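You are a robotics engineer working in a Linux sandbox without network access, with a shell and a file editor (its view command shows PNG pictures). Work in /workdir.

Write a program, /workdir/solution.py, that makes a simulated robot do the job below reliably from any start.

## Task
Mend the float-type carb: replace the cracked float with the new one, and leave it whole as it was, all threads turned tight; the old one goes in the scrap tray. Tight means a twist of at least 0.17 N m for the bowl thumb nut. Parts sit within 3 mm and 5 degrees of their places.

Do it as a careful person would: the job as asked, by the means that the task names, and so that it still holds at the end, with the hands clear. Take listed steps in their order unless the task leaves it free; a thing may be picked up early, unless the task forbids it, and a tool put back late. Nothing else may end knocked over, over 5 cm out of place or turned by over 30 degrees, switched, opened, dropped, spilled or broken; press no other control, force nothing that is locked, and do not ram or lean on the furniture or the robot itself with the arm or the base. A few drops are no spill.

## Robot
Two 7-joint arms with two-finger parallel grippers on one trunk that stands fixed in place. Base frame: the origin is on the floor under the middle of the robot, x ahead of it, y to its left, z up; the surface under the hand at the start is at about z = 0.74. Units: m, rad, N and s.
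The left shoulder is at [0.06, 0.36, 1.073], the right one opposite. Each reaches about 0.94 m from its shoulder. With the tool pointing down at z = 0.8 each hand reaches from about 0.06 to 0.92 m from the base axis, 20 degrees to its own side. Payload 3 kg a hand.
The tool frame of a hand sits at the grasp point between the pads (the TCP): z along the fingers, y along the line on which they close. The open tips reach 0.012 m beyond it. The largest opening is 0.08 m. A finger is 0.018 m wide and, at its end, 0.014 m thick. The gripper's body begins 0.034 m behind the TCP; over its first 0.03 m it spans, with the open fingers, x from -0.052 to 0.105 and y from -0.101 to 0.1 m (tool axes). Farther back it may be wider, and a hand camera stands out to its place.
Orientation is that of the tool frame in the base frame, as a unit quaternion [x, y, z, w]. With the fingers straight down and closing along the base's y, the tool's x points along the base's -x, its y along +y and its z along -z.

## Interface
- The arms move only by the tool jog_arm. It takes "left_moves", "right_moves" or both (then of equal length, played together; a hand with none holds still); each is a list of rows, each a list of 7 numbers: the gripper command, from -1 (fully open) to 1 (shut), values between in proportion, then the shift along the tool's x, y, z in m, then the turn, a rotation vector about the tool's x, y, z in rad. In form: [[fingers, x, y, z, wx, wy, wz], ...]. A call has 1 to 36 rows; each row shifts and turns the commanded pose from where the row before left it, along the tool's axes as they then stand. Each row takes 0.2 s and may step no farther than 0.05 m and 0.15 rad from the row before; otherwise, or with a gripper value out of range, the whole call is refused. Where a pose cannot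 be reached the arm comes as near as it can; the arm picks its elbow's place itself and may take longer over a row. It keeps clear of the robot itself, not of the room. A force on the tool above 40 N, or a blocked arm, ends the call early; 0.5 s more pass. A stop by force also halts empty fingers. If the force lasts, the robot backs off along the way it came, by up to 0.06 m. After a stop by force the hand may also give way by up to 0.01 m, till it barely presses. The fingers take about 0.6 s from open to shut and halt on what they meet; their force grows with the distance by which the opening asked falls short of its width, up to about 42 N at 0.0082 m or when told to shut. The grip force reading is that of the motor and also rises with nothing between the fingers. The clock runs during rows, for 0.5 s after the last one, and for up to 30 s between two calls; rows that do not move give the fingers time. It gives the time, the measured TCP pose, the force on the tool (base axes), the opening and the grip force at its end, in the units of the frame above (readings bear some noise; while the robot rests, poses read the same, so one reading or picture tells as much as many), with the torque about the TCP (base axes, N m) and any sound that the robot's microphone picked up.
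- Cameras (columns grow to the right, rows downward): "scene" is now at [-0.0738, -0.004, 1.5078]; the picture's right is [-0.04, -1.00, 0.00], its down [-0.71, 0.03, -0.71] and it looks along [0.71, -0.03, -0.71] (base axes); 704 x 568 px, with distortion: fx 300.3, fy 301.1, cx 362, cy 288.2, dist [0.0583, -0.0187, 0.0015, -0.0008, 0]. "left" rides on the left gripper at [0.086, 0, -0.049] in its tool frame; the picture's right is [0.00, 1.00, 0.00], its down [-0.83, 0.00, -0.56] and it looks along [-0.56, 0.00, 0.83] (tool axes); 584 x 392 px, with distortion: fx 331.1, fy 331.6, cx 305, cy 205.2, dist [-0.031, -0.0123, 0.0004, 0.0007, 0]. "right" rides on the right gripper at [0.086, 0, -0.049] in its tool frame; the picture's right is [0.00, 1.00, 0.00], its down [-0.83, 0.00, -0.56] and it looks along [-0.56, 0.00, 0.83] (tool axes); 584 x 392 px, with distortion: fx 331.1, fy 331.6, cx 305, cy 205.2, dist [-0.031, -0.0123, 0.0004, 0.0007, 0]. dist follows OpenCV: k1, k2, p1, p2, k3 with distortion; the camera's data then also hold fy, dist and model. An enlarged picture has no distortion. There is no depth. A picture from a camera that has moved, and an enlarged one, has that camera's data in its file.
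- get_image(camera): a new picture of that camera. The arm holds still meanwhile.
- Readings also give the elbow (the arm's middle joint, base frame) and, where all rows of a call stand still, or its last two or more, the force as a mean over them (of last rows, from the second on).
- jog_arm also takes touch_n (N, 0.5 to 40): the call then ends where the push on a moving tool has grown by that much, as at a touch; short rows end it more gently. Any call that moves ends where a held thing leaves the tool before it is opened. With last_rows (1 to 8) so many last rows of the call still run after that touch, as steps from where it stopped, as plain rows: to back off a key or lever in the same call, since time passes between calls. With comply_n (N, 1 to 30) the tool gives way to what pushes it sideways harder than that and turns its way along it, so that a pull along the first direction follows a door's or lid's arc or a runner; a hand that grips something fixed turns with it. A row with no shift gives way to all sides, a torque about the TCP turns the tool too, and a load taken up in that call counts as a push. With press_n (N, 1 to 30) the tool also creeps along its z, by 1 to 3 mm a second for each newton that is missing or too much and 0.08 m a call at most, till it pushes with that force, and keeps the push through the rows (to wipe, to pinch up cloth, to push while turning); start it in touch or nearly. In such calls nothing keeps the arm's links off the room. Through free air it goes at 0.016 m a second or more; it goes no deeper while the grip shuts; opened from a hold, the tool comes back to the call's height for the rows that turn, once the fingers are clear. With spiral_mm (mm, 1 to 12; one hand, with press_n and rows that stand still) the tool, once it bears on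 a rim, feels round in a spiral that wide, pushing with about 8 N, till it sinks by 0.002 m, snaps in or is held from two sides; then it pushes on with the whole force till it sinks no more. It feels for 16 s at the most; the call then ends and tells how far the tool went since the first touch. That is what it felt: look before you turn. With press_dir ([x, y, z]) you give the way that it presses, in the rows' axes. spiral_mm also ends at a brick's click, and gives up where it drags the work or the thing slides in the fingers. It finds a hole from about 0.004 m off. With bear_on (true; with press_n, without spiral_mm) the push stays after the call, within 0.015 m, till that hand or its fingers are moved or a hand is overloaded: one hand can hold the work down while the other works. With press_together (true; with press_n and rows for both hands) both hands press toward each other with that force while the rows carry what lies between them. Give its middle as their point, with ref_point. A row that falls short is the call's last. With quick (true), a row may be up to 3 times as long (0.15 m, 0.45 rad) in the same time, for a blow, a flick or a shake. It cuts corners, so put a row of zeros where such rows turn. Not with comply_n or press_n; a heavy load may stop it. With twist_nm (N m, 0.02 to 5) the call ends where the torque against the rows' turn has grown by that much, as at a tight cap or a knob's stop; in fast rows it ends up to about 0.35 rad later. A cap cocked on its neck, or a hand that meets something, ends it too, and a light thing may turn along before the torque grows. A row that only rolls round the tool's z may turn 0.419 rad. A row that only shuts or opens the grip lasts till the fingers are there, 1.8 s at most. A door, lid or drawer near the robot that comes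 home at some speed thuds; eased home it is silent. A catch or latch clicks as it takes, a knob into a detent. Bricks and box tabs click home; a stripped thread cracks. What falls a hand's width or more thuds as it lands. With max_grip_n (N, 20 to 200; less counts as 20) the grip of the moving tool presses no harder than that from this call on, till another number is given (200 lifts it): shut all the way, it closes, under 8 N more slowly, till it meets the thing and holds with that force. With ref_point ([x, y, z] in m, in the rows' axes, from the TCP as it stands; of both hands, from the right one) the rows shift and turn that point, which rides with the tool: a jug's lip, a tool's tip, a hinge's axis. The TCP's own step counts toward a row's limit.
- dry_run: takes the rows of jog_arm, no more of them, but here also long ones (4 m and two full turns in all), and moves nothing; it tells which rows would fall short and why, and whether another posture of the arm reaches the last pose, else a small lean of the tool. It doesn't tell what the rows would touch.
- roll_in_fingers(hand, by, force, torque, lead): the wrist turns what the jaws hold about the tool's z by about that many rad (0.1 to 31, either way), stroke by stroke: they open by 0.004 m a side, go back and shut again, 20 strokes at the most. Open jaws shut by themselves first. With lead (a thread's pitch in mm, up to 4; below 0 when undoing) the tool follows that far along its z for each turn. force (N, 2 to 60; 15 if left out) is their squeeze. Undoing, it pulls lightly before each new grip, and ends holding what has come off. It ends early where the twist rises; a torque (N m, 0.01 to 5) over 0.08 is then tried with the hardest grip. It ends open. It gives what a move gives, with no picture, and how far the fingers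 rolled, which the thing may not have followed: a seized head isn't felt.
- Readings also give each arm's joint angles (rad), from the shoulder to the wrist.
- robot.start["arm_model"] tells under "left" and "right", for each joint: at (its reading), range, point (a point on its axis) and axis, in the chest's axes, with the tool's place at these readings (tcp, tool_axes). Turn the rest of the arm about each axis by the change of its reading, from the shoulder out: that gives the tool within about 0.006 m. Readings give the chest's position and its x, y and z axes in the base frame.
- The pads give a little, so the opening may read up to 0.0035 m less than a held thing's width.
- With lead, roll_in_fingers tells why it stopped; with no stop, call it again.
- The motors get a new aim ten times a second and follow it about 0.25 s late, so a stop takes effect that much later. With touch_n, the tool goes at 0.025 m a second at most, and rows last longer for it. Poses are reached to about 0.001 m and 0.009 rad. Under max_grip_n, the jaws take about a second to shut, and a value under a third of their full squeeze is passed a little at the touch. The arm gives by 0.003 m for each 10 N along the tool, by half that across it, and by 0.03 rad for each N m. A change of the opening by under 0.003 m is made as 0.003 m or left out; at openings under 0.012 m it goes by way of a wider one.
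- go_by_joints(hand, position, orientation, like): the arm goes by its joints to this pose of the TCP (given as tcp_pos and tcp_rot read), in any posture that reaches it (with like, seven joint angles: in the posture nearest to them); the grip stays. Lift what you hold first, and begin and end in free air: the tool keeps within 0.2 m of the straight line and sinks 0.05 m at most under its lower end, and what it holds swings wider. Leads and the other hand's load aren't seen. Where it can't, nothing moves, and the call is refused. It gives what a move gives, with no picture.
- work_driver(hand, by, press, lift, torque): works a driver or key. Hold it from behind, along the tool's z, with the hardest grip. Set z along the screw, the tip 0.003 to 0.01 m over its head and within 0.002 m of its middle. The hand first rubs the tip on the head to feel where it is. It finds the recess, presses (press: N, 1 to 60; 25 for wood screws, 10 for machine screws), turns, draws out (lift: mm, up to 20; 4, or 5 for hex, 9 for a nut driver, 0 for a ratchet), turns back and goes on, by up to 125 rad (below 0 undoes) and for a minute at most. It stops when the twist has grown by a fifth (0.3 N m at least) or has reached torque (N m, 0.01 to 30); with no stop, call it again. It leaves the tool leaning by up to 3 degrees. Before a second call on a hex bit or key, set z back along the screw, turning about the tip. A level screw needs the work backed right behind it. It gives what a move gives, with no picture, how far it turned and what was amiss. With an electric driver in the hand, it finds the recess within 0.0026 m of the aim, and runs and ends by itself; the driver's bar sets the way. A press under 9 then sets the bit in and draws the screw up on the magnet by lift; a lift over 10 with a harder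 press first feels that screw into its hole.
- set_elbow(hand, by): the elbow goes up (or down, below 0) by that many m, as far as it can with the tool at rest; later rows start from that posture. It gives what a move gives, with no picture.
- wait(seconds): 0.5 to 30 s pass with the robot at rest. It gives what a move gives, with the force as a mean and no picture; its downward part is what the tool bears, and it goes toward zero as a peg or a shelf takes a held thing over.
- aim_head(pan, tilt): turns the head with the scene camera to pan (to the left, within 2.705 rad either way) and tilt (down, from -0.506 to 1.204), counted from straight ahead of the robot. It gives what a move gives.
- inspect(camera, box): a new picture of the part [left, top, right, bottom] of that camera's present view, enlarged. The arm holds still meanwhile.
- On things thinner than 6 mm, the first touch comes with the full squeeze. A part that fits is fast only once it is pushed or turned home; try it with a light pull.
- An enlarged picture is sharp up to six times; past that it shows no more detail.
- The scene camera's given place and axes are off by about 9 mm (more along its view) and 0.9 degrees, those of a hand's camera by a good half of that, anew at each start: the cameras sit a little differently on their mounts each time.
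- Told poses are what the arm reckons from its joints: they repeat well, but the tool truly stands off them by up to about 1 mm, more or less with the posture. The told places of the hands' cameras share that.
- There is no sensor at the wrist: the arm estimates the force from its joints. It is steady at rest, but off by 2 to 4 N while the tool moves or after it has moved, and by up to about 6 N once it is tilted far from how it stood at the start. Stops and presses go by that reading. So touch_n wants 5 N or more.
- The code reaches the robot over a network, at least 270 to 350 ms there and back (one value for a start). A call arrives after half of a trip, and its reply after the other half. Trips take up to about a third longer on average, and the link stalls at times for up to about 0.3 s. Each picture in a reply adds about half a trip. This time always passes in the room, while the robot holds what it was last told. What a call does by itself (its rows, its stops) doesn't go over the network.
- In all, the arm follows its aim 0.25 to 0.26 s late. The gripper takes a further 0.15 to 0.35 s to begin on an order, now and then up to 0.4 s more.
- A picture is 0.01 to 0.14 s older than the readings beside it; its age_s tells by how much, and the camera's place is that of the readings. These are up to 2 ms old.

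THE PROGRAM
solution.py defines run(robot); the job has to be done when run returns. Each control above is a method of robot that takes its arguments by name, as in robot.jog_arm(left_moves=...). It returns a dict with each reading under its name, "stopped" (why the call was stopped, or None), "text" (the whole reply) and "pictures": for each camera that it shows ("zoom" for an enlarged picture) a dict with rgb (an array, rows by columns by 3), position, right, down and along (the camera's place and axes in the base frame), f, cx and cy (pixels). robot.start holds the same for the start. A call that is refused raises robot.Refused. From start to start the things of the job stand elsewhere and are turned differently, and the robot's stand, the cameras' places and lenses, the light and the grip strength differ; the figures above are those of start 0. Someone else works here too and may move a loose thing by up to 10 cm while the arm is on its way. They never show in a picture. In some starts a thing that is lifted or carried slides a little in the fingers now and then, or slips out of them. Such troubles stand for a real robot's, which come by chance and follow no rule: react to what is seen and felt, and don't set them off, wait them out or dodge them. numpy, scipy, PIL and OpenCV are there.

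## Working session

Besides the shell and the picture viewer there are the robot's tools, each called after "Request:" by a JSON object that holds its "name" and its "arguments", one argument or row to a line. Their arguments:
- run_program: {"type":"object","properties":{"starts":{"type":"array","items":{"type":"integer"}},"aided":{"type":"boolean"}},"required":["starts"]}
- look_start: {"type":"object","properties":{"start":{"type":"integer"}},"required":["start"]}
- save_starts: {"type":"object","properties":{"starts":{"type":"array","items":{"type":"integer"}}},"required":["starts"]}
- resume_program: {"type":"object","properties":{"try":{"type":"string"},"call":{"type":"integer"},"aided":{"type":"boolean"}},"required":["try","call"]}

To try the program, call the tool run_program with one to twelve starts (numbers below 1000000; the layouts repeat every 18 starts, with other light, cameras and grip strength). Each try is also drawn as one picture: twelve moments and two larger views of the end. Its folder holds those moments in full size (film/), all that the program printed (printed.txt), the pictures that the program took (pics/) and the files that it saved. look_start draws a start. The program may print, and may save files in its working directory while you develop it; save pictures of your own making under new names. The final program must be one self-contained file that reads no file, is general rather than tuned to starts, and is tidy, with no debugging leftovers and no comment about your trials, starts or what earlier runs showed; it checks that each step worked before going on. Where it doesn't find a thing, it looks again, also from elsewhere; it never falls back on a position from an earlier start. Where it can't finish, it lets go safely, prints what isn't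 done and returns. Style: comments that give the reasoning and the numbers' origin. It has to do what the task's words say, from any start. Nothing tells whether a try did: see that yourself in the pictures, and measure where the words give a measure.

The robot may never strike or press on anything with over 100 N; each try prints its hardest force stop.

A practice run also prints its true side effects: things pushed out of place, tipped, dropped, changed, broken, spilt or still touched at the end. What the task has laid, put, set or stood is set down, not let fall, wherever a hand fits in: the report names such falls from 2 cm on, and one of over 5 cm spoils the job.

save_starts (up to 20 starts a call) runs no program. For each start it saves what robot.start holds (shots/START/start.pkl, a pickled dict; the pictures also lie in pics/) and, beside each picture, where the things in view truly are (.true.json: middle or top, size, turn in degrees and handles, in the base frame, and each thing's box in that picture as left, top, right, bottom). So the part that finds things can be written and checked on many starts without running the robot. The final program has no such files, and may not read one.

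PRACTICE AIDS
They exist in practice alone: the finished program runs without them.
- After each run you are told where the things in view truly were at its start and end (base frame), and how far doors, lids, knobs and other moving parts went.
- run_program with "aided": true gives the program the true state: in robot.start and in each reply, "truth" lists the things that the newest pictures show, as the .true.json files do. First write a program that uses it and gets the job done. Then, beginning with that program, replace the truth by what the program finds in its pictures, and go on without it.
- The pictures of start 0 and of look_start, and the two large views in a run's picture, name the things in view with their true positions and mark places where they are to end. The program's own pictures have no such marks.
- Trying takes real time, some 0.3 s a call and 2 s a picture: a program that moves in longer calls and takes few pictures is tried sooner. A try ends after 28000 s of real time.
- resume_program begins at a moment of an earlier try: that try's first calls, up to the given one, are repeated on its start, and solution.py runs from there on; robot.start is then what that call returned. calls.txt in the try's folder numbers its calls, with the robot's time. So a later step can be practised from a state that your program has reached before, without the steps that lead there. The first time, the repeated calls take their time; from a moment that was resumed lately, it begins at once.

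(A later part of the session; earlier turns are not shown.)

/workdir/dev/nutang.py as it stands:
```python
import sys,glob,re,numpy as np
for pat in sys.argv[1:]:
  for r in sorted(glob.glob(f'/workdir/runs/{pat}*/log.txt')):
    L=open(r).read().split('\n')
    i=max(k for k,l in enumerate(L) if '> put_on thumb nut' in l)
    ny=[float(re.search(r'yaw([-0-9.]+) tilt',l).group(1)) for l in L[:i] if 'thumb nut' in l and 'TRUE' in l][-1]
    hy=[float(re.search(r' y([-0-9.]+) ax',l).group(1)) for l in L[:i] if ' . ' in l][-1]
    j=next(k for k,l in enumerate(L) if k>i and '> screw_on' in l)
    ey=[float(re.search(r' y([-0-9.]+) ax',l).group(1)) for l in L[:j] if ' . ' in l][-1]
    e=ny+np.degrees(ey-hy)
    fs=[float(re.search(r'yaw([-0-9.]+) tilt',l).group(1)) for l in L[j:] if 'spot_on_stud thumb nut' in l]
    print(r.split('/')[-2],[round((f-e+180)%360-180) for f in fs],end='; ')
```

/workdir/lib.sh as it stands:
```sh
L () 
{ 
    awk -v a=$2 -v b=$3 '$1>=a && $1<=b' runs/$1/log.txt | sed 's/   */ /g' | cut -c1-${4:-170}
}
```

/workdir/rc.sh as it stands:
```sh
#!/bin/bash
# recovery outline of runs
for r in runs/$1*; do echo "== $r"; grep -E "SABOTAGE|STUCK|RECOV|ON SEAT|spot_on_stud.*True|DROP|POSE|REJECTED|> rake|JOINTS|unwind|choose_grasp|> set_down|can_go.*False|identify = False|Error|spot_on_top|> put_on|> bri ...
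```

Request:
{"name": "run_program", "arguments": {
  "starts": [142,143,144,145,146,147,148,149,150,151,152,153],
  "aided": true
}}

```text
start 142: the program ran to its end; ended at 674 s after 345 calls; force stops 0; side effects: none; picture: runs/039_start142/film.png
truly, at the start (base frame, m): new float middle [0.57, 0.175, 0.749], turned 123.0 degrees; float bowl middle [0.72, 0.05, 0.817], turned -90.0 degrees; fiber washer middle [0.72, 0.05, 0.838], turned -90.0 degrees; bowl thumb nut middle [0.72, 0.05, 0.847], turned -90.0 degrees; scrap tray top [0.746, -0.14, 0.744], turned -102.0 degrees; head nut middle [0.64, 0.38, 0.748], turned -90.0 degrees; push rod middle [0.823, 0.321, 0.801], turned -90.0 degrees; head nut middle [0.64, 0.43, 0.748], turned -90.0 degrees; push rod middle [0.824, 0.371, 0.801], turned -90.0 degrees; scrap tray middle [0.746, -0.14, 0.754], turned -102.0 degrees; rocker arm middle [0.735, 0.345, 0.746], turned -90.0 degrees; rocker arm middle [0.735, 0.4, 0.746], turned -90.0 degrees; rocker nut middle [0.7, 0.465, 0.749], turned -90.0 degrees; head nut middle [0.64, 0.48, 0.748], turned -90.0 degrees; washer peg middle [0.781, 0.245, 0.754], turned -78.0 degrees; push rod stand middle [0.825, 0.345, 0.758], turned -90.0 degrees
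truly, at the end (base frame, m): float bowl middle [0.72, 0.05, 0.817], turned -90.0 degrees; fiber washer middle [0.72, 0.051, 0.838], turned -89.0 degrees; bowl thumb nut middle [0.72, 0.05, 0.847], turned -45.0 degrees; cracked float middle [0.743, -0.138, 0.753], turned -145.0 degrees; scrap tray top [0.746, -0.14, 0.744], turned -102.0 degrees; head nut middle [0.64, 0.48, 0.748], turned -90.0 degrees; head nut middle [0.64, 0.43, 0.748], turned -90.0 degrees; head nut middle [0.64, 0.53, 0.748], turned -90.0 degrees; head nut middle [0.64, 0.38, 0.748], turned -90.0 degrees; rocker nut middle [0.7, 0.465, 0.749], turned -90.0 degrees; rocker nut middle [0.7, 0.52, 0.749], turned -90.0 degrees
The new float is in, the thumb nut is tight and the cracked float lies in the scrap tray.
t 673.7 calls 345

start 143: the program ran to its end; ended at 606 s after 308 calls; force stops 0; side effects: none; picture: runs/039_start143/film.png
truly, at the start (base frame, m): new float middle [0.646, -0.01, 0.749], turned -156.0 degrees; float bowl middle [0.72, -0.05, 0.817], turned -90.0 degrees; fiber washer middle [0.72, -0.05, 0.838], turned -90.0 degrees; bowl thumb nut middle [0.72, -0.05, 0.847], turned -90.0 degrees; scrap tray top [0.762, -0.282, 0.744], turned -102.0 degrees; head nut middle [0.64, 0.28, 0.748], turned -90.0 degrees; head nut middle [0.64, 0.33, 0.748], turned -90.0 degrees; push rod middle [0.823, 0.221, 0.801], turned -90.0 degrees; rocker arm middle [0.735, 0.245, 0.746], turned -90.0 degrees; push rod middle [0.824, 0.271, 0.801], turned -90.0 degrees; rocker arm middle [0.735, 0.3, 0.746], turned -90.0 degrees; head nut middle [0.64, 0.38, 0.748], turned -90.0 degrees; rocker nut middle [0.7, 0.365, 0.749], turned -90.0 degrees; washer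 peg middle [0.743, 0.042, 0.754], turned -116.0 degrees; push rod stand middle [0.825, 0.245, 0.758], turned -90.0 degrees; blue valve spring middle [0.76, 0.365, 0.752], turned -90.0 degrees
truly, at the end (base frame, m): new float middle [0.72, -0.05, 0.811], turned -90.0 degrees; float bowl middle [0.719, -0.051, 0.817], turned -90.0 degrees; fiber washer middle [0.72, -0.05, 0.838], turned -90.0 degrees; bowl thumb nut middle [0.72, -0.05, 0.847], turned -31.0 degrees; cracked float middle [0.761, -0.279, 0.753], turned -147.0 degrees; scrap tray top [0.762, -0.282, 0.744], turned -102.0 degrees; head nut middle [0.64, 0.43, 0.748], turned -90.0 degrees; head nut middle [0.64, 0.38, 0.748], turned -90.0 degrees; head nut middle [0.64, 0.33, 0.748], turned -90.0 degrees; rocker nut middle [0.7, 0.42, 0.749], turned -90.0 degrees; head nut middle [0.64, 0.28, 0.748], turned -90.0 degrees; rocker nut middle [0.7, 0.365, 0.749], turned -90.0 degrees
The new float is in, the thumb nut is tight and the cracked float lies in the scrap tray.
t 605.5 calls 308

start 144: the program ran to its end; ended at 871 s after 477 calls; force stops 0; side effects: none; picture: runs/039_start144/film.png
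truly, at the start (base frame, m): new float middle [0.747, 0.033, 0.749], turned 102.0 degrees; float bowl middle [0.67, 0.05, 0.817], turned -90.0 degrees; fiber washer middle [0.67, 0.05, 0.838], turned -90.0 degrees; bowl thumb nut middle [0.67, 0.05, 0.847], turned -90.0 degrees; scrap tray top [0.594, -0.152, 0.744], turned -114.0 degrees; scrap tray middle [0.594, -0.152, 0.754], turned -114.0 degrees; carburetor leaflet middle [0.906, -0.104, 0.873], turned -95.0 degrees; head nut middle [0.59, 0.38, 0.748], turned -90.0 degrees; head nut middle [0.59, 0.43, 0.748], turned -90.0 degrees; rocker arm middle [0.685, 0.345, 0.746], turned -90.0 degrees; green bench tray middle [0.76, -0.515, 0.751], turned -90.0 degrees; push rod middle [0.773, 0.321, 0.801], turned -90.0 degrees
truly, at the end (base frame, m): new float middle [0.67, 0.05, 0.811], turned -90.0 degrees; float bowl middle [0.67, 0.051, 0.817], turned -90.0 degrees; fiber washer middle [0.671, 0.05, 0.838], turned -90.0 degrees; bowl thumb nut middle [0.67, 0.05, 0.847], turned 169.0 degrees; cracked float middle [0.592, -0.15, 0.753], turned -67.0 degrees; scrap tray top [0.594, -0.152, 0.744], turned -114.0 degrees; head nut middle [0.59, 0.48, 0.748], turned -90.0 degrees; head nut middle [0.59, 0.43, 0.748], turned -90.0 degrees; head nut middle [0.59, 0.53, 0.748], turned -90.0 degrees; head nut middle [0.59, 0.38, 0.748], turned -90.0 degrees; rocker nut middle [0.65, 0.465, 0.749], turned -90.0 degrees; rocker nut middle [0.65, 0.52, 0.749], turned -90.0 degrees; rocker arm middle [0.685, 0.4, 0.746], turned -90.0 degrees; blue valve spring middle [0.71, 0.465, 0.752], turned -90.0 degrees; blue valve spring middle [0.71, 0.52, 0.752], turned -90.0 degrees; rocker arm middle [0.685, 0.345,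 0.746], turned -90.0 degrees
DROP 92 thumb nut [0.671 0.05  0.878] [0.57  0.05  0.878]
The thumb nut slipped out of the fingers.
DROP 337 thumb nut [0.477 0.154 0.9  ] [0.494 0.134 0.901]
The thumb nut slipped out of the fingers.
DROP 351 thumb nut [0.488 0.139 0.901] [0.498 0.128 0.902]
The thumb nut slipped out of the fingers.
DROP 402 thumb nut [0.508 0.016 0.9  ] [0.516 0.036 0.901]
The thumb nut slipped out of the fingers.
The new float is in, the thumb nut is tight and the cracked float lies in the scrap tray.
t 870.5 calls 477

start 145: the program ran to its end; ended at 609 s after 310 calls; force stops 0; side effects: none; picture: runs/039_start145/film.png
truly, at the start (base frame, m): new float middle [0.672, -0.096, 0.749], turned 111.0 degrees; float bowl middle [0.67, 0.0, 0.817], turned -90.0 degrees; fiber washer middle [0.67, 0.0, 0.838], turned -90.0 degrees; bowl thumb nut middle [0.67, 0.0, 0.847], turned -90.0 degrees; scrap tray top [0.564, -0.109, 0.744], turned -80.0 degrees; push rod middle [0.773, 0.271, 0.801], turned -90.0 degrees; washer peg middle [0.681, 0.177, 0.754], turned -116.0 degrees; push rod middle [0.774, 0.321, 0.801], turned -90.0 degrees; rocker arm middle [0.685, 0.295, 0.746], turned -90.0 degrees; head nut middle [0.59, 0.33, 0.748], turned -90.0 degrees; push rod stand middle [0.775, 0.295, 0.758], turned -90.0 degrees; rocker arm middle [0.685, 0.35, 0.746], turned -90.0 degrees; head nut middle [0.59, 0.38, 0.748], turned -90.0 degrees; scrap tray middle [0.564, -0.109, 0.754], turned -80.0 degrees; soccer ball middle [0.883, 0.37, 0.842], turned -102.0 degrees
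truly, at the end (base frame, m): new float middle [0.67, 0.0, 0.811], turned -90.0 degrees; float bowl middle [0.67, 0.0, 0.817], turned -90.0 degrees; fiber washer middle [0.67, 0.0, 0.838], turned -90.0 degrees; bowl thumb nut middle [0.67, 0.0, 0.847], turned -41.0 degrees; cracked float middle [0.563, -0.106, 0.753], turned -124.0 degrees; scrap tray top [0.564, -0.109, 0.744], turned -80.0 degrees; head nut middle [0.59, 0.48, 0.748], turned -90.0 degrees; head nut middle [0.59, 0.43, 0.748], turned -90.0 degrees; head nut middle [0.59, 0.38, 0.748], turned -90.0 degrees; head nut middle [0.59, 0.33, 0.748], turned -90.0 degrees; rocker nut middle [0.65, 0.47, 0.749], turned -90.0 degrees; rocker nut middle [0.65, 0.415, 0.749], turned -90.0 degrees; blue valve spring middle [0.71, 0.47, 0.752], turned -90.0 degrees; blue valve spring middle [0.71, 0.415, 0.752], turned -90.0 degrees; rocker arm middle [0.685, 0.35, 0.746], turned -90.0 degrees
The new float is in, the thumb nut is tight and the cracked float lies in the scrap tray.
t 609.1 calls 310

start 146: the program ran to its end; ended at 655 s after 327 calls; force stops 0; side effects: none; picture: runs/039_start146/film.png
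truly, at the start (base frame, m): new float middle [0.626, -0.032, 0.749], turned 176.0 degrees; float bowl middle [0.72, 0.0, 0.817], turned -90.0 degrees; fiber washer middle [0.72, 0.0, 0.838], turned -90.0 degrees; bowl thumb nut middle [0.72, 0.0, 0.847], turned -90.0 degrees; scrap tray top [0.718, -0.182, 0.744], turned -84.0 degrees; scrap tray middle [0.718, -0.182, 0.754], turned -84.0 degrees; head nut middle [0.64, 0.33, 0.748], turned -90.0 degrees; head nut middle [0.64, 0.38, 0.748], turned -90.0 degrees; push rod middle [0.823, 0.271, 0.801], turned -90.0 degrees; rocker arm middle [0.735, 0.295, 0.746], turned -90.0 degrees; push rod middle [0.824, 0.321, 0.801], turned -90.0 degrees; rocker arm middle [0.735, 0.35, 0.746], turned -90.0 degrees; head nut middle [0.64, 0.43, 0.748], turned -90.0 degrees
truly, at the end (base frame, m): new float middle [0.72, 0.0, 0.811], turned -90.0 degrees; float bowl middle [0.72, 0.0, 0.817], turned -90.0 degrees; fiber washer middle [0.72, -0.001, 0.838], turned -90.0 degrees; bowl thumb nut middle [0.72, 0.0, 0.847], turned -49.0 degrees; cracked float middle [0.717, -0.18, 0.753], turned -130.0 degrees; scrap tray top [0.718, -0.182, 0.744], turned -84.0 degrees; head nut middle [0.64, 0.48, 0.748], turned -90.0 degrees; head nut middle [0.64, 0.43, 0.748], turned -90.0 degrees; head nut middle [0.64, 0.38, 0.748], turned -90.0 degrees; head nut middle [0.64, 0.33, 0.748], turned -90.0 degrees; rocker nut middle [0.7, 0.47, 0.749], turned -90.0 degrees; rocker nut middle [0.7, 0.415, 0.749], turned -90.0 degrees
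The new float is in, the thumb nut is tight and the cracked float lies in the scrap tray.
t 654.6 calls 327

start 147: the program ran to its end; ended at 735 s after 391 calls; force stops 0; side effects: none; picture: runs/039_start147/film.png
truly, at the start (base frame, m): new float middle [0.676, -0.009, 0.749], turned -5.0 degrees; float bowl middle [0.77, 0.0, 0.817], turned -90.0 degrees; fiber washer middle [0.77, 0.0, 0.838], turned -90.0 degrees; bowl thumb nut middle [0.77, 0.0, 0.847], turned -90.0 degrees; scrap tray top [0.778, -0.173, 0.744], turned -74.0 degrees; head nut middle [0.69, 0.33, 0.748], turned -90.0 degrees; rocker arm middle [0.785, 0.295, 0.746], turned -90.0 degrees; head nut middle [0.69, 0.38, 0.748], turned -90.0 degrees; push rod middle [0.873, 0.271, 0.801], turned -90.0 degrees; washer peg middle [0.823, 0.176, 0.754], turned -58.0 degrees; push rod middle [0.874, 0.321, 0.801], turned -90.0 degrees; rocker arm middle [0.785, 0.35, 0.746], turned -90.0 degrees; head nut middle [0.69, 0.43, 0.748], turned -90.0 degrees; rocker nut middle [0.75, 0.415, 0.749], turned -90.0 degrees; push rod stand middle [0.875, 0.295, 0.758], turned -90.0 degrees; blue valve spring middle [0.81, 0.415, 0.752], turned -90.0 degrees
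truly, at the end (base frame, m): float bowl middle [0.769, -0.001, 0.817], turned -90.0 degrees; fiber washer middle [0.77, -0.001, 0.838], turned -90.0 degrees; bowl thumb nut middle [0.77, 0.0, 0.847], turned -73.0 degrees; cracked float middle [0.778, -0.175, 0.753], turned -111.0 degrees; scrap tray top [0.778, -0.173, 0.744], turned -74.0 degrees; head nut middle [0.69, 0.48, 0.748], turned -90.0 degrees; head nut middle [0.69, 0.43, 0.748], turned -90.0 degrees; head nut middle [0.69, 0.38, 0.748], turned -90.0 degrees; head nut middle [0.69, 0.33, 0.748], turned -90.0 degrees
DROP 186 cracked float [ 0.777 -0.17   0.9  ] [ 0.778 -0.172  0.774]
The cracked float slipped out of the fingers.
The new float is in, the thumb nut is tight and the cracked float lies in the scrap tray.
t 734.5 calls 391

start 148: the program ran to its end; ended at 653 s after 338 calls; force stops 0; side effects: none; picture: runs/039_start148/film.png
truly, at the start (base frame, m): new float middle [0.748, 0.095, 0.749], turned -28.0 degrees; float bowl middle [0.67, 0.0, 0.817], turned -90.0 degrees; fiber washer middle [0.67, 0.0, 0.838], turned -90.0 degrees; bowl thumb nut middle [0.67, 0.0, 0.847], turned -90.0 degrees; scrap tray top [0.658, -0.136, 0.744], turned -124.0 degrees; push rod middle [0.773, 0.271, 0.801], turned -90.0 degrees; push rod middle [0.774, 0.321, 0.801], turned -90.0 degrees; head nut middle [0.59, 0.33, 0.748], turned -90.0 degrees; rocker arm middle [0.685, 0.295, 0.746], turned -90.0 degrees; head nut middle [0.59, 0.38, 0.748], turned -90.0 degrees; washer peg middle [0.672, 0.202, 0.754], turned -106.0 degrees; rocker arm middle [0.685, 0.35, 0.746], turned -90.0 degrees; rocker nut middle [0.65, 0.415, 0.749], turned -90.0 degrees; push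 rod stand middle [0.775, 0.295, 0.758], turned -90.0 degrees; head nut middle [0.59, 0.43, 0.748], turned -90.0 degrees; blue valve spring middle [0.71, 0.415, 0.752], turned -90.0 degrees
truly, at the end (base frame, m): new float middle [0.67, 0.0, 0.811], turned -91.0 degrees; float bowl middle [0.669, 0.0, 0.817], turned -90.0 degrees; fiber washer middle [0.67, -0.001, 0.838], turned -90.0 degrees; bowl thumb nut middle [0.67, 0.0, 0.847], turned 119.0 degrees; cracked float middle [0.657, -0.133, 0.753], turned 13.0 degrees; scrap tray top [0.658, -0.136, 0.744], turned -124.0 degrees; head nut middle [0.59, 0.48, 0.748], turned -90.0 degrees; head nut middle [0.59, 0.43, 0.748], turned -90.0 degrees; head nut middle [0.59, 0.38, 0.748], turned -90.0 degrees; head nut middle [0.59, 0.33, 0.748], turned -90.0 degrees; rocker nut middle [0.65, 0.47, 0.749], turned -90.0 degrees; rocker nut middle [0.65, 0.415, 0.749], turned -90.0 degrees; blue valve spring middle [0.71, 0.47, 0.752], turned -90.0 degrees; blue valve spring middle [0.71, 0.415, 0.752], turned -90.0 degrees; rocker arm middle [0.685, 0.35, 0.746], turned -90.0 degrees
DROP 88 thumb nut [0.57  0.    0.899] [0.549 0.    0.9  ]
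The thumb nut slipped out of the fingers.
The new float is in, the thumb nut is tight and the cracked float lies in the scrap tray.
t 652.5 calls 338

start 149: the program ran to its end; ended at 674 s after 356 calls; force stops 0; side effects: none; picture: runs/039_start149/film.png
truly, at the start (base frame, m): new float middle [0.74, 0.115, 0.749], turned -72.0 degrees; float bowl middle [0.67, -0.1, 0.817], turned -90.0 degrees; fiber washer middle [0.67, -0.1, 0.838], turned -90.0 degrees; bowl thumb nut middle [0.67, -0.1, 0.847], turned -90.0 degrees; scrap tray top [0.709, -0.216, 0.744], turned -76.0 degrees; push rod middle [0.774, 0.221, 0.801], turned -90.0 degrees; push rod middle [0.773, 0.171, 0.801], turned -90.0 degrees; head nut middle [0.59, 0.23, 0.748], turned -90.0 degrees; head nut middle [0.59, 0.28, 0.748], turned -90.0 degrees; rocker nut middle [0.65, 0.315, 0.749], turned -90.0 degrees; rocker arm middle [0.685, 0.25, 0.746], turned -90.0 degrees; soccer ball middle [0.883, 0.188, 0.842], turned -85.0 degrees; rocker arm middle [0.685, 0.195, 0.746], turned -90.0 degrees; head nut middle [0.59, 0.33, 0.748], turned -90.0 degrees; blue valve spring middle [0.71, 0.315, 0.752], turned -90.0 degrees; scrap tray middle [0.709, -0.216, 0.754], turned -76.0 degrees
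truly, at the end (base frame, m): new float middle [0.669, -0.099, 0.811], turned -91.0 degrees; float bowl middle [0.671, -0.101, 0.817], turned -90.0 degrees; fiber washer middle [0.67, -0.1, 0.838], turned -90.0 degrees; bowl thumb nut middle [0.67, -0.1, 0.847], turned -45.0 degrees; cracked float middle [0.707, -0.214, 0.753], turned -118.0 degrees; scrap tray top [0.709, -0.216, 0.744], turned -76.0 degrees; head nut middle [0.59, 0.38, 0.748], turned -90.0 degrees; head nut middle [0.59, 0.33, 0.748], turned -90.0 degrees; rocker nut middle [0.65, 0.37, 0.749], turned -90.0 degrees; head nut middle [0.59, 0.28, 0.748], turned -90.0 degrees; rocker nut middle [0.65, 0.315, 0.749], turned -90.0 degrees; head nut middle [0.59, 0.23, 0.748], turned -90.0 degrees; blue valve spring middle [0.71, 0.37, 0.752], turned -90.0 degrees
The new float is in, the thumb nut is tight and the cracked float lies in the scrap tray.
t 674.3 calls 356

start 150: the program ran to its end; ended at 699 s after 357 calls; force stops 0; side effects: none; picture: runs/039_start150/film.png
truly, at the start (base frame, m): new float middle [0.608, 0.034, 0.749], turned 30.0 degrees; float bowl middle [0.72, 0.05, 0.817], turned -90.0 degrees; fiber washer middle [0.72, 0.05, 0.838], turned -90.0 degrees; bowl thumb nut middle [0.72, 0.05, 0.847], turned -90.0 degrees; scrap tray top [0.733, -0.093, 0.744], turned -123.0 degrees; head nut middle [0.64, 0.38, 0.748], turned -90.0 degrees; head nut middle [0.64, 0.43, 0.748], turned -90.0 degrees; rocker arm middle [0.735, 0.345, 0.746], turned -90.0 degrees; push rod middle [0.823, 0.321, 0.801], turned -90.0 degrees; washer peg middle [0.79, 0.133, 0.754], turned -84.0 degrees; head nut middle [0.64, 0.48, 0.748], turned -90.0 degrees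; rocker arm middle [0.735, 0.4, 0.746], turned -90.0 degrees; push rod middle [0.824, 0.371, 0.801], turned -90.0 degrees
truly, at the end (base frame, m): float bowl middle [0.72, 0.049, 0.817], turned -91.0 degrees; fiber washer middle [0.72, 0.049, 0.838], turned -90.0 degrees; bowl thumb nut middle [0.72, 0.05, 0.847], turned -41.0 degrees; cracked float middle [0.731, -0.09, 0.753], turned -98.0 degrees; scrap tray top [0.733, -0.093, 0.744], turned -123.0 degrees; head nut middle [0.64, 0.48, 0.748], turned -90.0 degrees; head nut middle [0.64, 0.43, 0.748], turned -90.0 degrees; head nut middle [0.64, 0.53, 0.748], turned -90.0 degrees; head nut middle [0.64, 0.38, 0.748], turned -90.0 degrees
The new float is in, the thumb nut is tight and the cracked float lies in the scrap tray.
t 699.3 calls 357

start 151: the program ran to its end; ended at 587 s after 305 calls; force stops 0; side effects: none; picture: runs/039_start151/film.png
truly, at the start (base frame, m): new float middle [0.489, 0.056, 0.749], turned 130.0 degrees; float bowl middle [0.67, -0.05, 0.817], turned -90.0 degrees; fiber washer middle [0.67, -0.05, 0.838], turned -90.0 degrees; bowl thumb nut middle [0.67, -0.05, 0.847], turned -90.0 degrees; scrap tray top [0.628, -0.277, 0.744], turned -116.0 degrees; push rod middle [0.773, 0.221, 0.801], turned -90.0 degrees; push rod middle [0.774, 0.271, 0.801], turned -90.0 degrees; head nut middle [0.59, 0.28, 0.748], turned -90.0 degrees; rocker arm middle [0.685, 0.245, 0.746], turned -90.0 degrees; washer peg middle [0.691, 0.141, 0.754], turned -74.0 degrees; rocker arm middle [0.685, 0.3, 0.746], turned -90.0 degrees; head nut middle [0.59, 0.33, 0.748], turned -90.0 degrees; push rod stand middle [0.775, 0.245, 0.758], turned -90.0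 degrees; rocker nut middle [0.65, 0.365, 0.749], turned -90.0 degrees; scrap tray middle [0.628, -0.277, 0.754], turned -116.0 degrees; head nut middle [0.59, 0.38, 0.748], turned -90.0 degrees
truly, at the end (base frame, m): float bowl middle [0.67, -0.05, 0.817], turned -90.0 degrees; fiber washer middle [0.671, -0.05, 0.838], turned -90.0 degrees; bowl thumb nut middle [0.67, -0.05, 0.847], turned -50.0 degrees; cracked float middle [0.627, -0.275, 0.753], turned -73.0 degrees; scrap tray top [0.628, -0.277, 0.744], turned -116.0 degrees; head nut middle [0.59, 0.43, 0.748], turned -90.0 degrees; head nut middle [0.59, 0.38, 0.748], turned -90.0 degrees; head nut middle [0.59, 0.33, 0.748], turned -90.0 degrees; rocker nut middle [0.65, 0.42, 0.749], turned -90.0 degrees; rocker nut middle [0.65, 0.365, 0.749], turned -90.0 degrees; head nut middle [0.59, 0.28, 0.748], turned -90.0 degrees; scrap tray middle [0.628, -0.277, 0.754], turned -116.0 degrees; blue valve spring middle [0.71, 0.42, 0.752], turned -90.0 degrees; blue valve spring middle [0.71, 0.365, 0.752], turned -90.0 degrees
The new float is in, the thumb nut is tight and the cracked float lies in the scrap tray.
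t 586.5 calls 305

start 152: the program ran to its end; ended at 799 s after 405 calls; force stops 0; side effects: none; picture: runs/039_start152/film.png
truly, at the start (base frame, m): new float middle [0.681, 0.205, 0.749], turned -74.0 degrees; float bowl middle [0.67, 0.0, 0.817], turned -90.0 degrees; fiber washer middle [0.67, 0.0, 0.838], turned -90.0 degrees; bowl thumb nut middle [0.67, 0.0, 0.847], turned -90.0 degrees; scrap tray top [0.671, -0.195, 0.744], turned -96.0 degrees; scrap tray middle [0.671, -0.195, 0.754], turned -96.0 degrees; head nut middle [0.59, 0.33, 0.748], turned -90.0 degrees; push rod middle [0.773, 0.271, 0.801], turned -90.0 degrees; head nut middle [0.59, 0.38, 0.748], turned -90.0 degrees; push rod middle [0.774, 0.321, 0.801], turned -90.0 degrees; rocker arm middle [0.685, 0.295, 0.746], turned -90.0 degrees; rocker arm middle [0.685, 0.35, 0.746], turned -90.0 degrees; head nut middle [0.59, 0.43, 0.748], turned -90.0 degrees; rocker nut middle [0.65, 0.415, 0.749], turned -90.0 degrees; washer peg middle [0.669, 0.091, 0.754], turned -103.0 degrees; push rod stand middle [0.775, 0.295, 0.758], turned -90.0 degrees
truly, at the end (base frame, m): new float middle [0.67, 0.0, 0.811], turned -91.0 degrees; float bowl middle [0.67, 0.0, 0.817], turned 146.0 degrees; fiber washer middle [0.67, 0.0, 0.838], turned -73.0 degrees; bowl thumb nut middle [0.67, 0.0, 0.847], turned -29.0 degrees; cracked float middle [0.67, -0.193, 0.753], turned -49.0 degrees; scrap tray top [0.671, -0.195, 0.744], turned -96.0 degrees; head nut middle [0.59, 0.48, 0.748], turned -90.0 degrees; head nut middle [0.59, 0.43, 0.748], turned -90.0 degrees; head nut middle [0.59, 0.38, 0.748], turned -90.0 degrees; head nut middle [0.59, 0.33, 0.748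], turned -90.0 degrees; rocker nut middle [0.65, 0.47, 0.749], turned -90.0 degrees; blue valve spring middle [0.71, 0.47, 0.752], turned -90.0 degrees; blue valve spring middle [0.71, 0.415, 0.752], turned -90.0 degrees; rocker arm middle [0.685, 0.35, 0.746], turned -90.0 degrees
DROP 234 float bowl [ 0.58  -0.097  0.769] [ 0.58  -0.097  0.9  ]
The float bowl slipped out of the fingers.
The new float is in, the thumb nut is tight and the cracked float lies in the scrap tray.
t 798.8 calls 405

start 153: the program ran to its end; ended at 967 s after 515 calls; force stops 0; side effects: none; picture: runs/039_start153/film.png
truly, at the start (base frame, m): new float middle [0.665, 0.086, 0.749], turned -70.0 degrees; float bowl middle [0.77, 0.0, 0.817], turned -90.0 degrees; fiber washer middle [0.77, 0.0, 0.838], turned -90.0 degrees; bowl thumb nut middle [0.77, 0.0, 0.847], turned -90.0 degrees; scrap tray top [0.699, -0.177, 0.744], turned -119.0 degrees; scrap tray middle [0.699, -0.177, 0.754], turned -119.0 degrees; head nut middle [0.69, 0.33, 0.748], turned -90.0 degrees; washer peg middle [0.754, 0.186, 0.754], turned -127.0 degrees; push rod middle [0.873, 0.271, 0.801], turned -90.0 degrees; head nut middle [0.69, 0.38, 0.748], turned -90.0 degrees; push rod middle [0.874, 0.32, 0.801], turned -90.0 degrees; rocker arm middle [0.785, 0.295, 0.746], turned -90.0 degrees; rocker arm middle [0.785, 0.35, 0.746], turned -90.0 degrees; head nut middle [0.69, 0.43, 0.748], turned -90.0 degrees; rocker nut middle [0.75, 0.415, 0.749], turned -90.0 degrees; push rod stand middle [0.875, 0.295, 0.758], turned -90.0 degrees
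truly, at the end (base frame, m): new float middle [0.77, 0.0, 0.811], turned -91.0 degrees; float bowl middle [0.769, 0.0, 0.817], turned 75.0 degrees; fiber washer middle [0.771, 0.0, 0.838], turned -89.0 degrees; bowl thumb nut middle [0.77, 0.0, 0.847], turned -16.0 degrees; cracked float middle [0.697, -0.175, 0.753], turned -61.0 degrees; scrap tray top [0.699, -0.177, 0.744], turned -119.0 degrees; head nut middle [0.69, 0.48, 0.748], turned -90.0 degrees; head nut middle [0.69, 0.43, 0.748], turned -90.0 degrees; head nut middle [0.69, 0.38, 0.748], turned -90.0 degrees; head nut middle [0.69, 0.33, 0.748], turned -90.0 degrees
DROP 86 thumb nut [ 0.77  -0.     0.878] [ 0.67  -0.001  0.876]
The thumb nut slipped out of the fingers.
DROP 179 float bowl [ 0.592 -0.08   0.77 ] [ 0.592 -0.08   0.9  ]
The float bowl slipped out of the fingers.
The new float is in, the thumb nut is tight and the cracked float lies in the scrap tray.
t 967.1 calls 515
```

```bash
cd /workdir; python dev/sm.py 039; python dev/nutang.py 039; echo; ./rc.sh 039_start144 'POSE|REJECTED|rake|DROP|choose|set_down|put_on' 170 | tail -32
```

```text
start142 calibrate2 park4 take5  rolls 0.035 | float:z0.802 y-91 bowl:z0.798 washer:z0.836 nut:z0.84
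start143   rolls 0.384 | float:z0.802 y-90 bowl:z0.798 washer:z0.836 nut:z0.84
start144 park7 take11 put_on7 feel_for_key3  rolls 0.297 | float:z0.802 y-90 bowl:z0.798 washer:z0.836 nut:z0.84
    drop 92 thumb nut  [0.6709 0.0499 0.8778] [0.5699 0.0501 0.8775] -> ([0.589, 0.025, 0.747], 180)
    drop 337 thumb nut  [0.477 0.154 0.9005] [0.4945 0.1345 0.9014] -> ([0.488, 0.138, 0.747], 0)
    drop 351 thumb nut  [0.488 0.1388 0.9009] [0.4985 0.1285 0.9015] -> ([0.488, 0.162, 0.747], 180)
    drop 402 thumb nut  [0.5083 0.0155 0.9005] [0.5163 0.0357 0.901 ] -> ([0.526, 0.047, 0.747], 0)
start145   rolls 0.262 | float:z0.802 y-90 bowl:z0.798 washer:z0.836 nut:z0.84
start146 take5  rolls 0.384 | float:z0.802 y-90 bowl:z0.798 washer:z0.836 nut:z0.84
start147 calibrate2 park5 take6 spiral1 rolls 0.035 | float:z0.802 y-90 bowl:z0.798 washer:z0.836 nut:z0.84
    drop 186 cracked float  [ 0.7774 -0.1705 0.9001] [ 0.7779 -0.1717 0.7744] -> ([0.778, -0.175, 0.753], 0)
start148 calibrate2 park4 take5 feel_for_key1  rolls 0.035 | float:z0.802 y-91 bowl:z0.798 washer:z0.836 nut:z0.84
    drop 88 thumb nut  [0.57 0.0001 0.8993] [0.5492 0.0001 0.9003] -> ([0.554, 0.0, 0.747], 0)
start149 park4 take6  rolls 0.367 | float:z0.802 y-91 bowl:z0.798 washer:z0.836 nut:z0.84
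start150 calibrate2 park4 take5  rolls 0.035 | float:z0.802 y-90 bowl:z0.798 washer:z0.836 nut:z0.84
start151   rolls 0.017 | float:z0.802 y-90 bowl:z0.798 washer:z0.836 nut:z0.84
start152 calibrate2 park5 take8 put_on5  rolls 3.002 0.017 | float:z0.802 y-91 bowl:z0.798 washer:z0.836 nut:z0.84
    drop 234 float bowl  [ 0.58 -0.0974 0.7694] [ 0.5795 -0.0972 0.9005] -> ([0.523, -0.078, 0.767], 90)
start153 park6 take14 put_on5  rolls 0.0 | float:z0.802 y-91 bowl:z0.798 washer:z0.836 nut:z0.84
    drop 86 thumb nut  [ 0.7701 -0.0003 0.878 ] [ 0.6701 -0.001 0.8762] -> ([0.684, -0.072, 0.752], 90)
    drop 179 float bowl  [ 0.5915 -0.0802 0.7701] [ 0.5923 -0.0805 0.9005] -> ([0.602, -0.003, 0.759], 180)
039_start142 [26, 3]; 039_start143 [126, 16]; 039_start144 [9, 4]; 039_start145 [5, 4]; 039_start146 [36, 3]; 039_start147 [17, 4]; 039_start148 [31, 17]; 039_start149 [10, 4]; 039_start150 [18, 8]; 039_start151 [19, 1]; 039_start152 [-79, 40, 21]; 039_start153 [17, 5]; 
167 > put_on new float
194 > set_down new float [ 0.5082 -0.038 0.741 ] -0 0
204 POSE new float [ 0.5097 -0.0377 0.7509] -> [ 0.5097 -0.0377 0.7505] [0. 0. 1.] TRUE [0.509, -0.038] z[0.74, 0.759] yaw120.0 tilt0
206 < choose_grasp new float True = (right,0.1745,0) TRUE [0.509, -0.038] z[0.74, 0.759] yaw120.0 tilt0
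213 > put_on new float
228 < choose_grasp float bowl True = (right,0,0) TRUE [0.524, 0.122] z[0.74, 0.778] yaw-90.0 tilt0
235 > put_on float bowl
250 < choose_grasp fibre washer True = (right,-0.1745,0) TRUE [0.54, 0.018] z[0.74, 0.744] yaw-90.0 tilt0
260 > put_on fibre washer
277 POSE thumb nut [0.5898 0.0255 0.7464] -> [0.5898 0.0255 0.7458] [ 0.02 0. -1. ] TRUE [0.589, 0.025] z[0.74, 0.754] yaw98.0 tilt180
278 < choose_grasp thumb nut True = (right,-0.173,-0.5) TRUE [0.589, 0.025] z[0.74, 0.754] yaw98.0 tilt180
292 > set_down thumb nut [0.5162 0.018 0.741 ] 1.6 0.87
302 POSE thumb nut [0.5165 0.0195 0.7532] -> [0.5165 0.0195 0.7531] [ 0.04 -1. 0.01] TRUE [0.516, 0.022] z[0.737, 0.767] yaw-178.0 tilt90
303 < choose_grasp thumb nut True = (right,1.606,-0.5) TRUE [0.516, 0.022] z[0.737, 0.767] yaw-178.0 tilt90
314 > set_down thumb nut [0.4762 0.154 0.741 ] -0 0.87
324 POSE thumb nut [0.4773 0.1537 0.7501] -> [0.4773 0.1537 0.7505] [0. 0. 1.] TRUE [0.477, 0.154] z[0.74, 0.754] yaw75.0 tilt0
328 < choose_grasp thumb nut True = (right,0,0) TRUE [0.477, 0.154] z[0.74, 0.754] yaw75.0 tilt0
335 > put_on thumb nut
337 DROP thumb nut between [0.477 0.154 0.9005] [0.4945 0.1345 0.9014]
342 POSE thumb nut [0.4877 0.1388 0.7509] -> [0.4877 0.1388 0.7505] [0. 0. 1.] TRUE [0.488, 0.138] z[0.74, 0.754] yaw105.0 tilt0
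342 < choose_grasp thumb nut True = (right,0,0) TRUE [0.488, 0.138] z[0.74, 0.754] yaw105.0 tilt0
349 > put_on thumb nut
351 DROP thumb nut between [0.488 0.1388 0.9009] [0.4985 0.1285 0.9015]
359 POSE thumb nut [0.489 0.1624 0.7452] -> [0.489 0.1624 0.7459] [ 0.03 0. -1. ] TRUE [0.488, 0.162] z[0.74, 0.754] yaw-103.0 tilt180
364 < choose_grasp thumb nut True = (right,0.01056,-0.5) TRUE [0.488, 0.162] z[0.74, 0.754] yaw-103.0 tilt180
382 > set_down thumb nut [0.5082 0.018 0.741 ] 1.6 0.87
392 POSE thumb nut [0.509 0.0189 0.7527] -> [0.509 0.0189 0.7531] [ 0.03 -1. 0.01] TRUE [0.508, 0.021] z[0.738, 0.767] yaw1.0 tilt90
393 < choose_grasp thumb nut True = (right,1.604,-0.5) TRUE [0.508, 0.021] z[0.738, 0.767] yaw1.0 tilt90
402 DROP thumb nut between [0.5083 0.0155 0.9005] [0.5163 0.0357 0.901 ]
407 POSE thumb nut [0.5261 0.0473 0.7504] -> [0.5261 0.0473 0.7505] [0. 0. 1.] TRUE [0.526, 0.047] z[0.74, 0.754] yaw-53.0 tilt0
407 < choose_grasp thumb nut True = (right,0,0) TRUE [0.526, 0.047] z[0.74, 0.754] yaw-53.0 tilt0
414 > put_on thumb nut
```

```bash
cd /workdir; . ./lib.sh; L 039_start144 328 353 190 | grep -v "crossing\|bare_room"; echo; L 039_start147 183 200 170 | grep -v "crossing\|bare_room"
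```

```text
328 589.8 < stereo v72 v71 0.741 = <(703, 3)> [0.3s]
328 589.8 < choose_grasp thumb nut True = (right,0,0) TRUE [0.477, 0.154] z[0.74, 0.754] yaw75.0 tilt0 [0.4s]
329 592.0 . r 3 [0.4773 0.154 0.9026] y0.01 ax-0.004,0.004 F [-1.4, -0.1, 1.0] Tz -0.16 w 0.0367 j 0.8 0.5 0.2 
330 592.0 < locate v73 thumb nut (([0.4773 0.1537 0.741 ],[0. 0. 1.])) 0.012 (0.003,0.003,1e-05) = S([0.4774 0.1538 0.741 ] ax=[-0. -0. 1.] e=0.67 c=1.00) TRUE [0.477, 0.154] z[0.74, 0.754] 
331 598.2 . r 4 {'touch_n': 8} [0.4773 0.1541 0.7789] y0.01 ax-0.002,0.004 F [-1.0, 1.4, 0.0] Tz -0.08 w 0.0367 j 0.8 0.8 0.1 
332 598.2 < locate v74 thumb nut (([0.4774 0.1538 0.741 ],[0. 0. 1.])) 0.012 (0.003,0.003,1e-05) = S([0.4767 0.1538 0.741 ] ax=[-0. 0. 1.] e=0.75 c=1.00) TRUE [0.477, 0.154] z[0.74, 0.754] y
333 600.3 . r 1 {'touch_n': 8} [0.477 0.1541 0.7569] y0.01 ax-0.004,0.004 F [-0.4, 1.8, 0.2] Tz 0.01 w 0.0367 j 0.8 0.8 0.1 
334 601.3 . r 1 [0.477 0.1541 0.7552] y0.01 ax-0.004,0.004 F [-0.4, 1.8, 0.2] Tz -0.02 w 0.0367 j 0.8 0.8 0.1 
335 603.0 . r 2 {'max_grip_n': 42} [0.477 0.1541 0.7551] y0.01 ax-0.004,0.004 F [-0.2, 2.0, 0.1] Tz -0.02 w 0.0229 j 0.8 0.8 0.1 
335 603.0 < take = True 
335 603.0 > put_on thumb nut
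336 604.5 . r 4 [0.477 0.154 0.9005] y0.01 ax-0.004,0.002 F [-1.6, 1.4, -1.7] Tz -0.14 w 0.0229 j 0.8 0.5 0.1 
337 606.3 . r 27 [0.4945 0.1345 0.9014] y0.73 ax-0.001,0.002 F [-0.8, 1.0, -0.9] Tz -0.04 w 0.0 j 0.6 0.5 0.3 STOP in row 6 (right hand): the held thing left the tool; the commanded pose is 
337 606.3 | heard: thud
337 606.3 DROP thumb nut between [0.477 0.154 0.9005] [0.4945 0.1345 0.9014]
337 606.3 > find thumb nut
337 606.3 > spot thumb nut [0.4945 0.1345 0.901 ] 0
338 608.3 . r 6 [0.4947 0.1345 0.9017] y-0.00 ax-0.002,0.006 F [-0.8, 1.4, 0.0] Tz -0.04 w 0.0605 j 0.7 0.5 0.1 
339 608.3 > identify thumb nut ([0.4876 0.1386 0.741 ],[0.4879 0.1373 0.741 ],[0.7209 0.0707 0.741 ]) 0.0121
340 608.3 < locate v76 thumb nut <98> 0.0121 (0.003,0.003,0.002) = S([0.4878 0.1389 0.7414] ax=[-0.01 -0.01 1. ] e=0.68 c=1.00) TRUE [0.488, 0.138] z[0.74, 0.754] yaw105.0 tilt0 [0.5s]
341 611.1 . r 2 [0.4879 0.208 0.9002] y0.00 ax-0.004,0.002 F [-0.9, 0.3, -0.4] Tz -0.06 w 0.0605 j 0.8 0.7 0.1 
342 611.1 < locate v77 thumb nut <98> 0.012 (0.003,0.003,0.002) = S([0.488 0.1388 0.7412] ax=[-0.01 -0. 1. ] e=0.65 c=1.00) TRUE [0.488, 0.138] z[0.74, 0.754] yaw105.0 tilt0 [0.5s]
342 611.1 POSE thumb nut [0.4877 0.1388 0.7509] -> [0.4877 0.1388 0.7505] [0. 0. 1.] TRUE [0.488, 0.138] z[0.74, 0.754] yaw105.0 tilt0
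342 611.1 < identify = True 
342 611.1 < spot = True 
342 611.1 > take thumb nut True
342 611.1 < choose_grasp thumb nut True = (right,0,0) TRUE [0.488, 0.138] z[0.74, 0.754] yaw105.0 tilt0 [0.1s]
343 613.9 . r 2 [0.4877 0.1393 0.9003] y0.00 ax-0.002,0.006 F [-0.6, 1.9, 0.3] Tz -0.14 w 0.0376 j 0.7 0.5 0.1 
344 613.9 < locate v78 thumb nut (([0.4877 0.1388 0.741 ],[0. 0. 1.])) 0.012 (0.003,0.003,1e-05) = S([0.4879 0.1387 0.741 ] ax=[-0. -0. 1.] e=0.68 c=1.00) TRUE [0.488, 0.138] z[0.74, 0.754] 
345 620.1 . r 4 {'touch_n': 8} [0.4873 0.1385 0.7801] y0.00 ax-0.002,0.006 F [-2.5, 1.5, 0.4] Tz -0.12 w 0.0376 j 0.8 0.8 0.1 
346 620.1 < locate v79 thumb nut (([0.4879 0.1387 0.741 ],[0. 0. 1.])) 0.012 (0.003,0.003,1e-05) = S([0.4874 0.1386 0.741 ] ax=[-0. 0. 1.] e=0.74 c=1.00) TRUE [0.488, 0.138] z[0.74, 0.754] y
347 622.2 . r 1 {'touch_n': 8} [0.4884 0.1385 0.7576] y0.00 ax-0.002,0.006 F [-1.5, 0.4, 1.3] Tz -0.05 w 0.0376 j 0.8 0.8 0.1 
348 623.2 . r 1 [0.4885 0.1381 0.7543] y0.00 ax-0.002,0.006 F [-1.5, -0.4, 0.9] Tz -0.07 w 0.0376 j 0.8 0.8 0.1 
349 624.8 . r 2 {'max_grip_n': 42} [0.4885 0.138 0.7542] y0.00 ax-0.002,0.006 F [-1.8, -0.3, 0.9] Tz -0.06 w 0.0231 j 0.8 0.8 0.1 
349 624.8 < take = True 
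349 624.8 > put_on thumb nut
350 626.4 . r 4 [0.488 0.1388 0.9009] y0.00 ax0.002,-0.002 F [-0.8, 1.8, -1.7] Tz -0.12 w 0.0231 j 0.7 0.5 0.1 
351 627.8 . r 27 [0.4985 0.1285 0.9015] y0.47 ax0.004,0.001 F [-1.0, 1.5, 0.3] Tz -0.09 w 0.0 j 0.6 0.5 0.2 STOP in row 4 (right hand): the held thing left the tool; the commanded pose is no
351 627.8 | heard: thud
351 627.8 DROP thumb nut between [0.488 0.1388 0.9009] [0.4985 0.1285 0.9015]
351 627.8 > find thumb nut
351 627.8 > spot thumb nut [0.4985 0.1285 0.901 ] 0
352 629.4 . r 4 [0.499 0.128 0.9015] y-0.00 ax0.002,-0.000 F [-0.1, 1.1, -1.1] Tz -0.02 w 0.0598 j 0.7 0.5 0.1 
353 629.4 > identify thumb nut ([0.4871 0.1616 0.741 ],[0.7104 0.0741 0.747 ],[0.7352 0.0345 0.741 ]) 0.0121

183 333.3 . r 1 [ 0.7374 -0.1913 0.9801] y0.00 ax-0.004,-0.002 F [1.0, 1.2, -1.2] Tz -0.13 w 0.0383 j 0.1 0.6 0.2 
184 333.3 < stereo v41 v40 0.7401 = <(1112, 3)> [0.3s]
184 333.3 > set_down cracked float [ 0.7774 -0.1713 0.7441] -0.5
185 335.8 . r 4 [ 0.7774 -0.1705 0.9001] y-0.50 ax-0.005,0.003 F [0.3, -0.8, -1.6] Tz 0.13 w 0.0383 j 0.2 0.8 0.1 
186 341.7 . r 4 {'touch_n': 8} [ 0.7779 -0.1717 0.7744] y-0.50 ax-0.005,0.003 F [0.6, 1.5, 3.8] Tz 0.09 w 0.0284 j 0.2 1.0 0.1 STOP in row 4 (right hand): the held thing 
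186 341.7 DROP cracked float between [ 0.7774 -0.1705 0.9001] [ 0.7779 -0.1717 0.7744]
186 341.7 > find cracked float
186 341.7 > spot cracked float [ 0.7779 -0.1717 0.9001] 0
187 343.3 . r 4 [ 0.778 -0.1715 0.8998] y-0.50 ax-0.005,0.003 F [0.5, 0.1, -0.9] Tz -0.04 w 0.0601 j 0.2 0.8 0.1 
188 345.1 . r 4 [ 0.7778 -0.1717 0.8999] y0.00 ax-0.008,-0.002 F [0.3, 0.7, -0.2] Tz -0.01 w 0.0601 j 0.1 0.8 0.2 
189 345.1 > identify cracked float ([ 0.7784 -0.1747 0.7441],[ 0.7783 -0.1745 0.7441],[ 0.9001 -0.3095 0.7401]) 0.02
190 345.1 < locate v43 cracked float <61> 0.02 (0.003,0.003,0.002) = S([ 0.7788 -0.1746 0.7437] ax=[ 0. -0. 1.] e=0.81 c=0.95) TRUE [0.778, -0.175] z[0.744, 0.763] yaw-11
191 348.9 . r 2 [ 0.7791 -0.2436 0.8992] y0.00 ax0.000,-0.002 F [0.4, 0.1, -0.5] Tz 0.02 w 0.0601 j 0.0 0.8 0.2 
192 348.9 < locate v44 cracked float <61> 0.012 (0.003,0.003,0.002) = S([ 0.7788 -0.1744 0.744 ] ax=[ 0. -0. 1.] e=0.77 c=0.94) TRUE [0.778, -0.175] z[0.744, 0.763] yaw-1
192 348.9 POSE cracked float [ 0.7785 -0.1746 0.7541] -> [ 0.7785 -0.1746 0.7536] [0. 0. 1.] TRUE [0.778, -0.175] z[0.744, 0.763] yaw-111.0 tilt0
192 348.9 < identify = True 
192 348.9 < spot = True 
192 348.9 > find_tray 
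193 351.0 . r 2 [ 0.7576 -0.1718 0.9205] y-0.00 ax0.002,-0.004 F [0.9, 0.0, -0.8] Tz -0.09 w 0.0601 j 0.1 0.7 0.2 
194 351.0 < find_tray v45 [ 0.7774 -0.1713 0.7401] 0.3 = ([ 0.7776 -0.1715 0.7401],0.273) [0.0s]
194 351.0 > bring new float carb
194 351.0 > find new float
194 351.0 > spot new float [ 0.6775 -0.0095 0.9001] 0
195 353.3 . r 5 [ 0.6781 -0.0096 0.9009] y-0.00 ax0.002,-0.004 F [1.3, 0.6, 0.4] Tz 0.01 w 0.0601 j 0.3 0.7 0.2 
196 353.3 < spot = True 
196 353.3 > take new float True
197 355.7 . r 1 [ 0.6764 -0.0087 0.8999] y0.00 ax0.000,-0.002 F [0.4, -0.6, -0.5] Tz -0.12 w 0.0601 j 0.3 0.7 0.2 
198 355.7 < locate v47 new float (([ 0.6769 -0.0082 0.7401],[0. 0. 1.])) 0.012 (0.003,0.003,1e-05) = S([ 0.6772 -0.0077 0.7401] ax=[-0. -0. 1.] e=0.91 c=1.00) TRUE [0.676
198 355.7 < notch_direction v47 new float [ 0.6772 -0.0077 0.7401] = 1.484 TRUE [0.676, -0.009] z[0.74, 0.759] yaw-5.0 tilt0 [0.1s]
198 355.7 < choose_grasp new float True = (right,0,0) TRUE [0.676, -0.009] z[0.74, 0.759] yaw-5.0 tilt0 [0.1s]
199 358.0 . r 1 [ 0.6765 -0.0077 0.8999] y0.00 ax0.000,-0.002 F [-0.3, 0.1, 0.5] Tz -0.15 w 0.0533 j 0.3 0.7 0.2 
200 358.0 < locate v48 new float (([ 0.6772 -0.0077 0.7401],[0. 0. 1.])) 0.012 (0.003,0.003,1e-05) = S([ 0.677 -0.008 0.7401] ax=[-0. -0. 1.] e=0.92 c=1.00) TRUE [0.676, 
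200 358.0 < notch_direction v48 new float [ 0.677 -0.008 0.7401] = 1.484 TRUE [0.676, -0.009] z[0.74, 0.759] yaw-5.0 tilt0 [0.1s]
```

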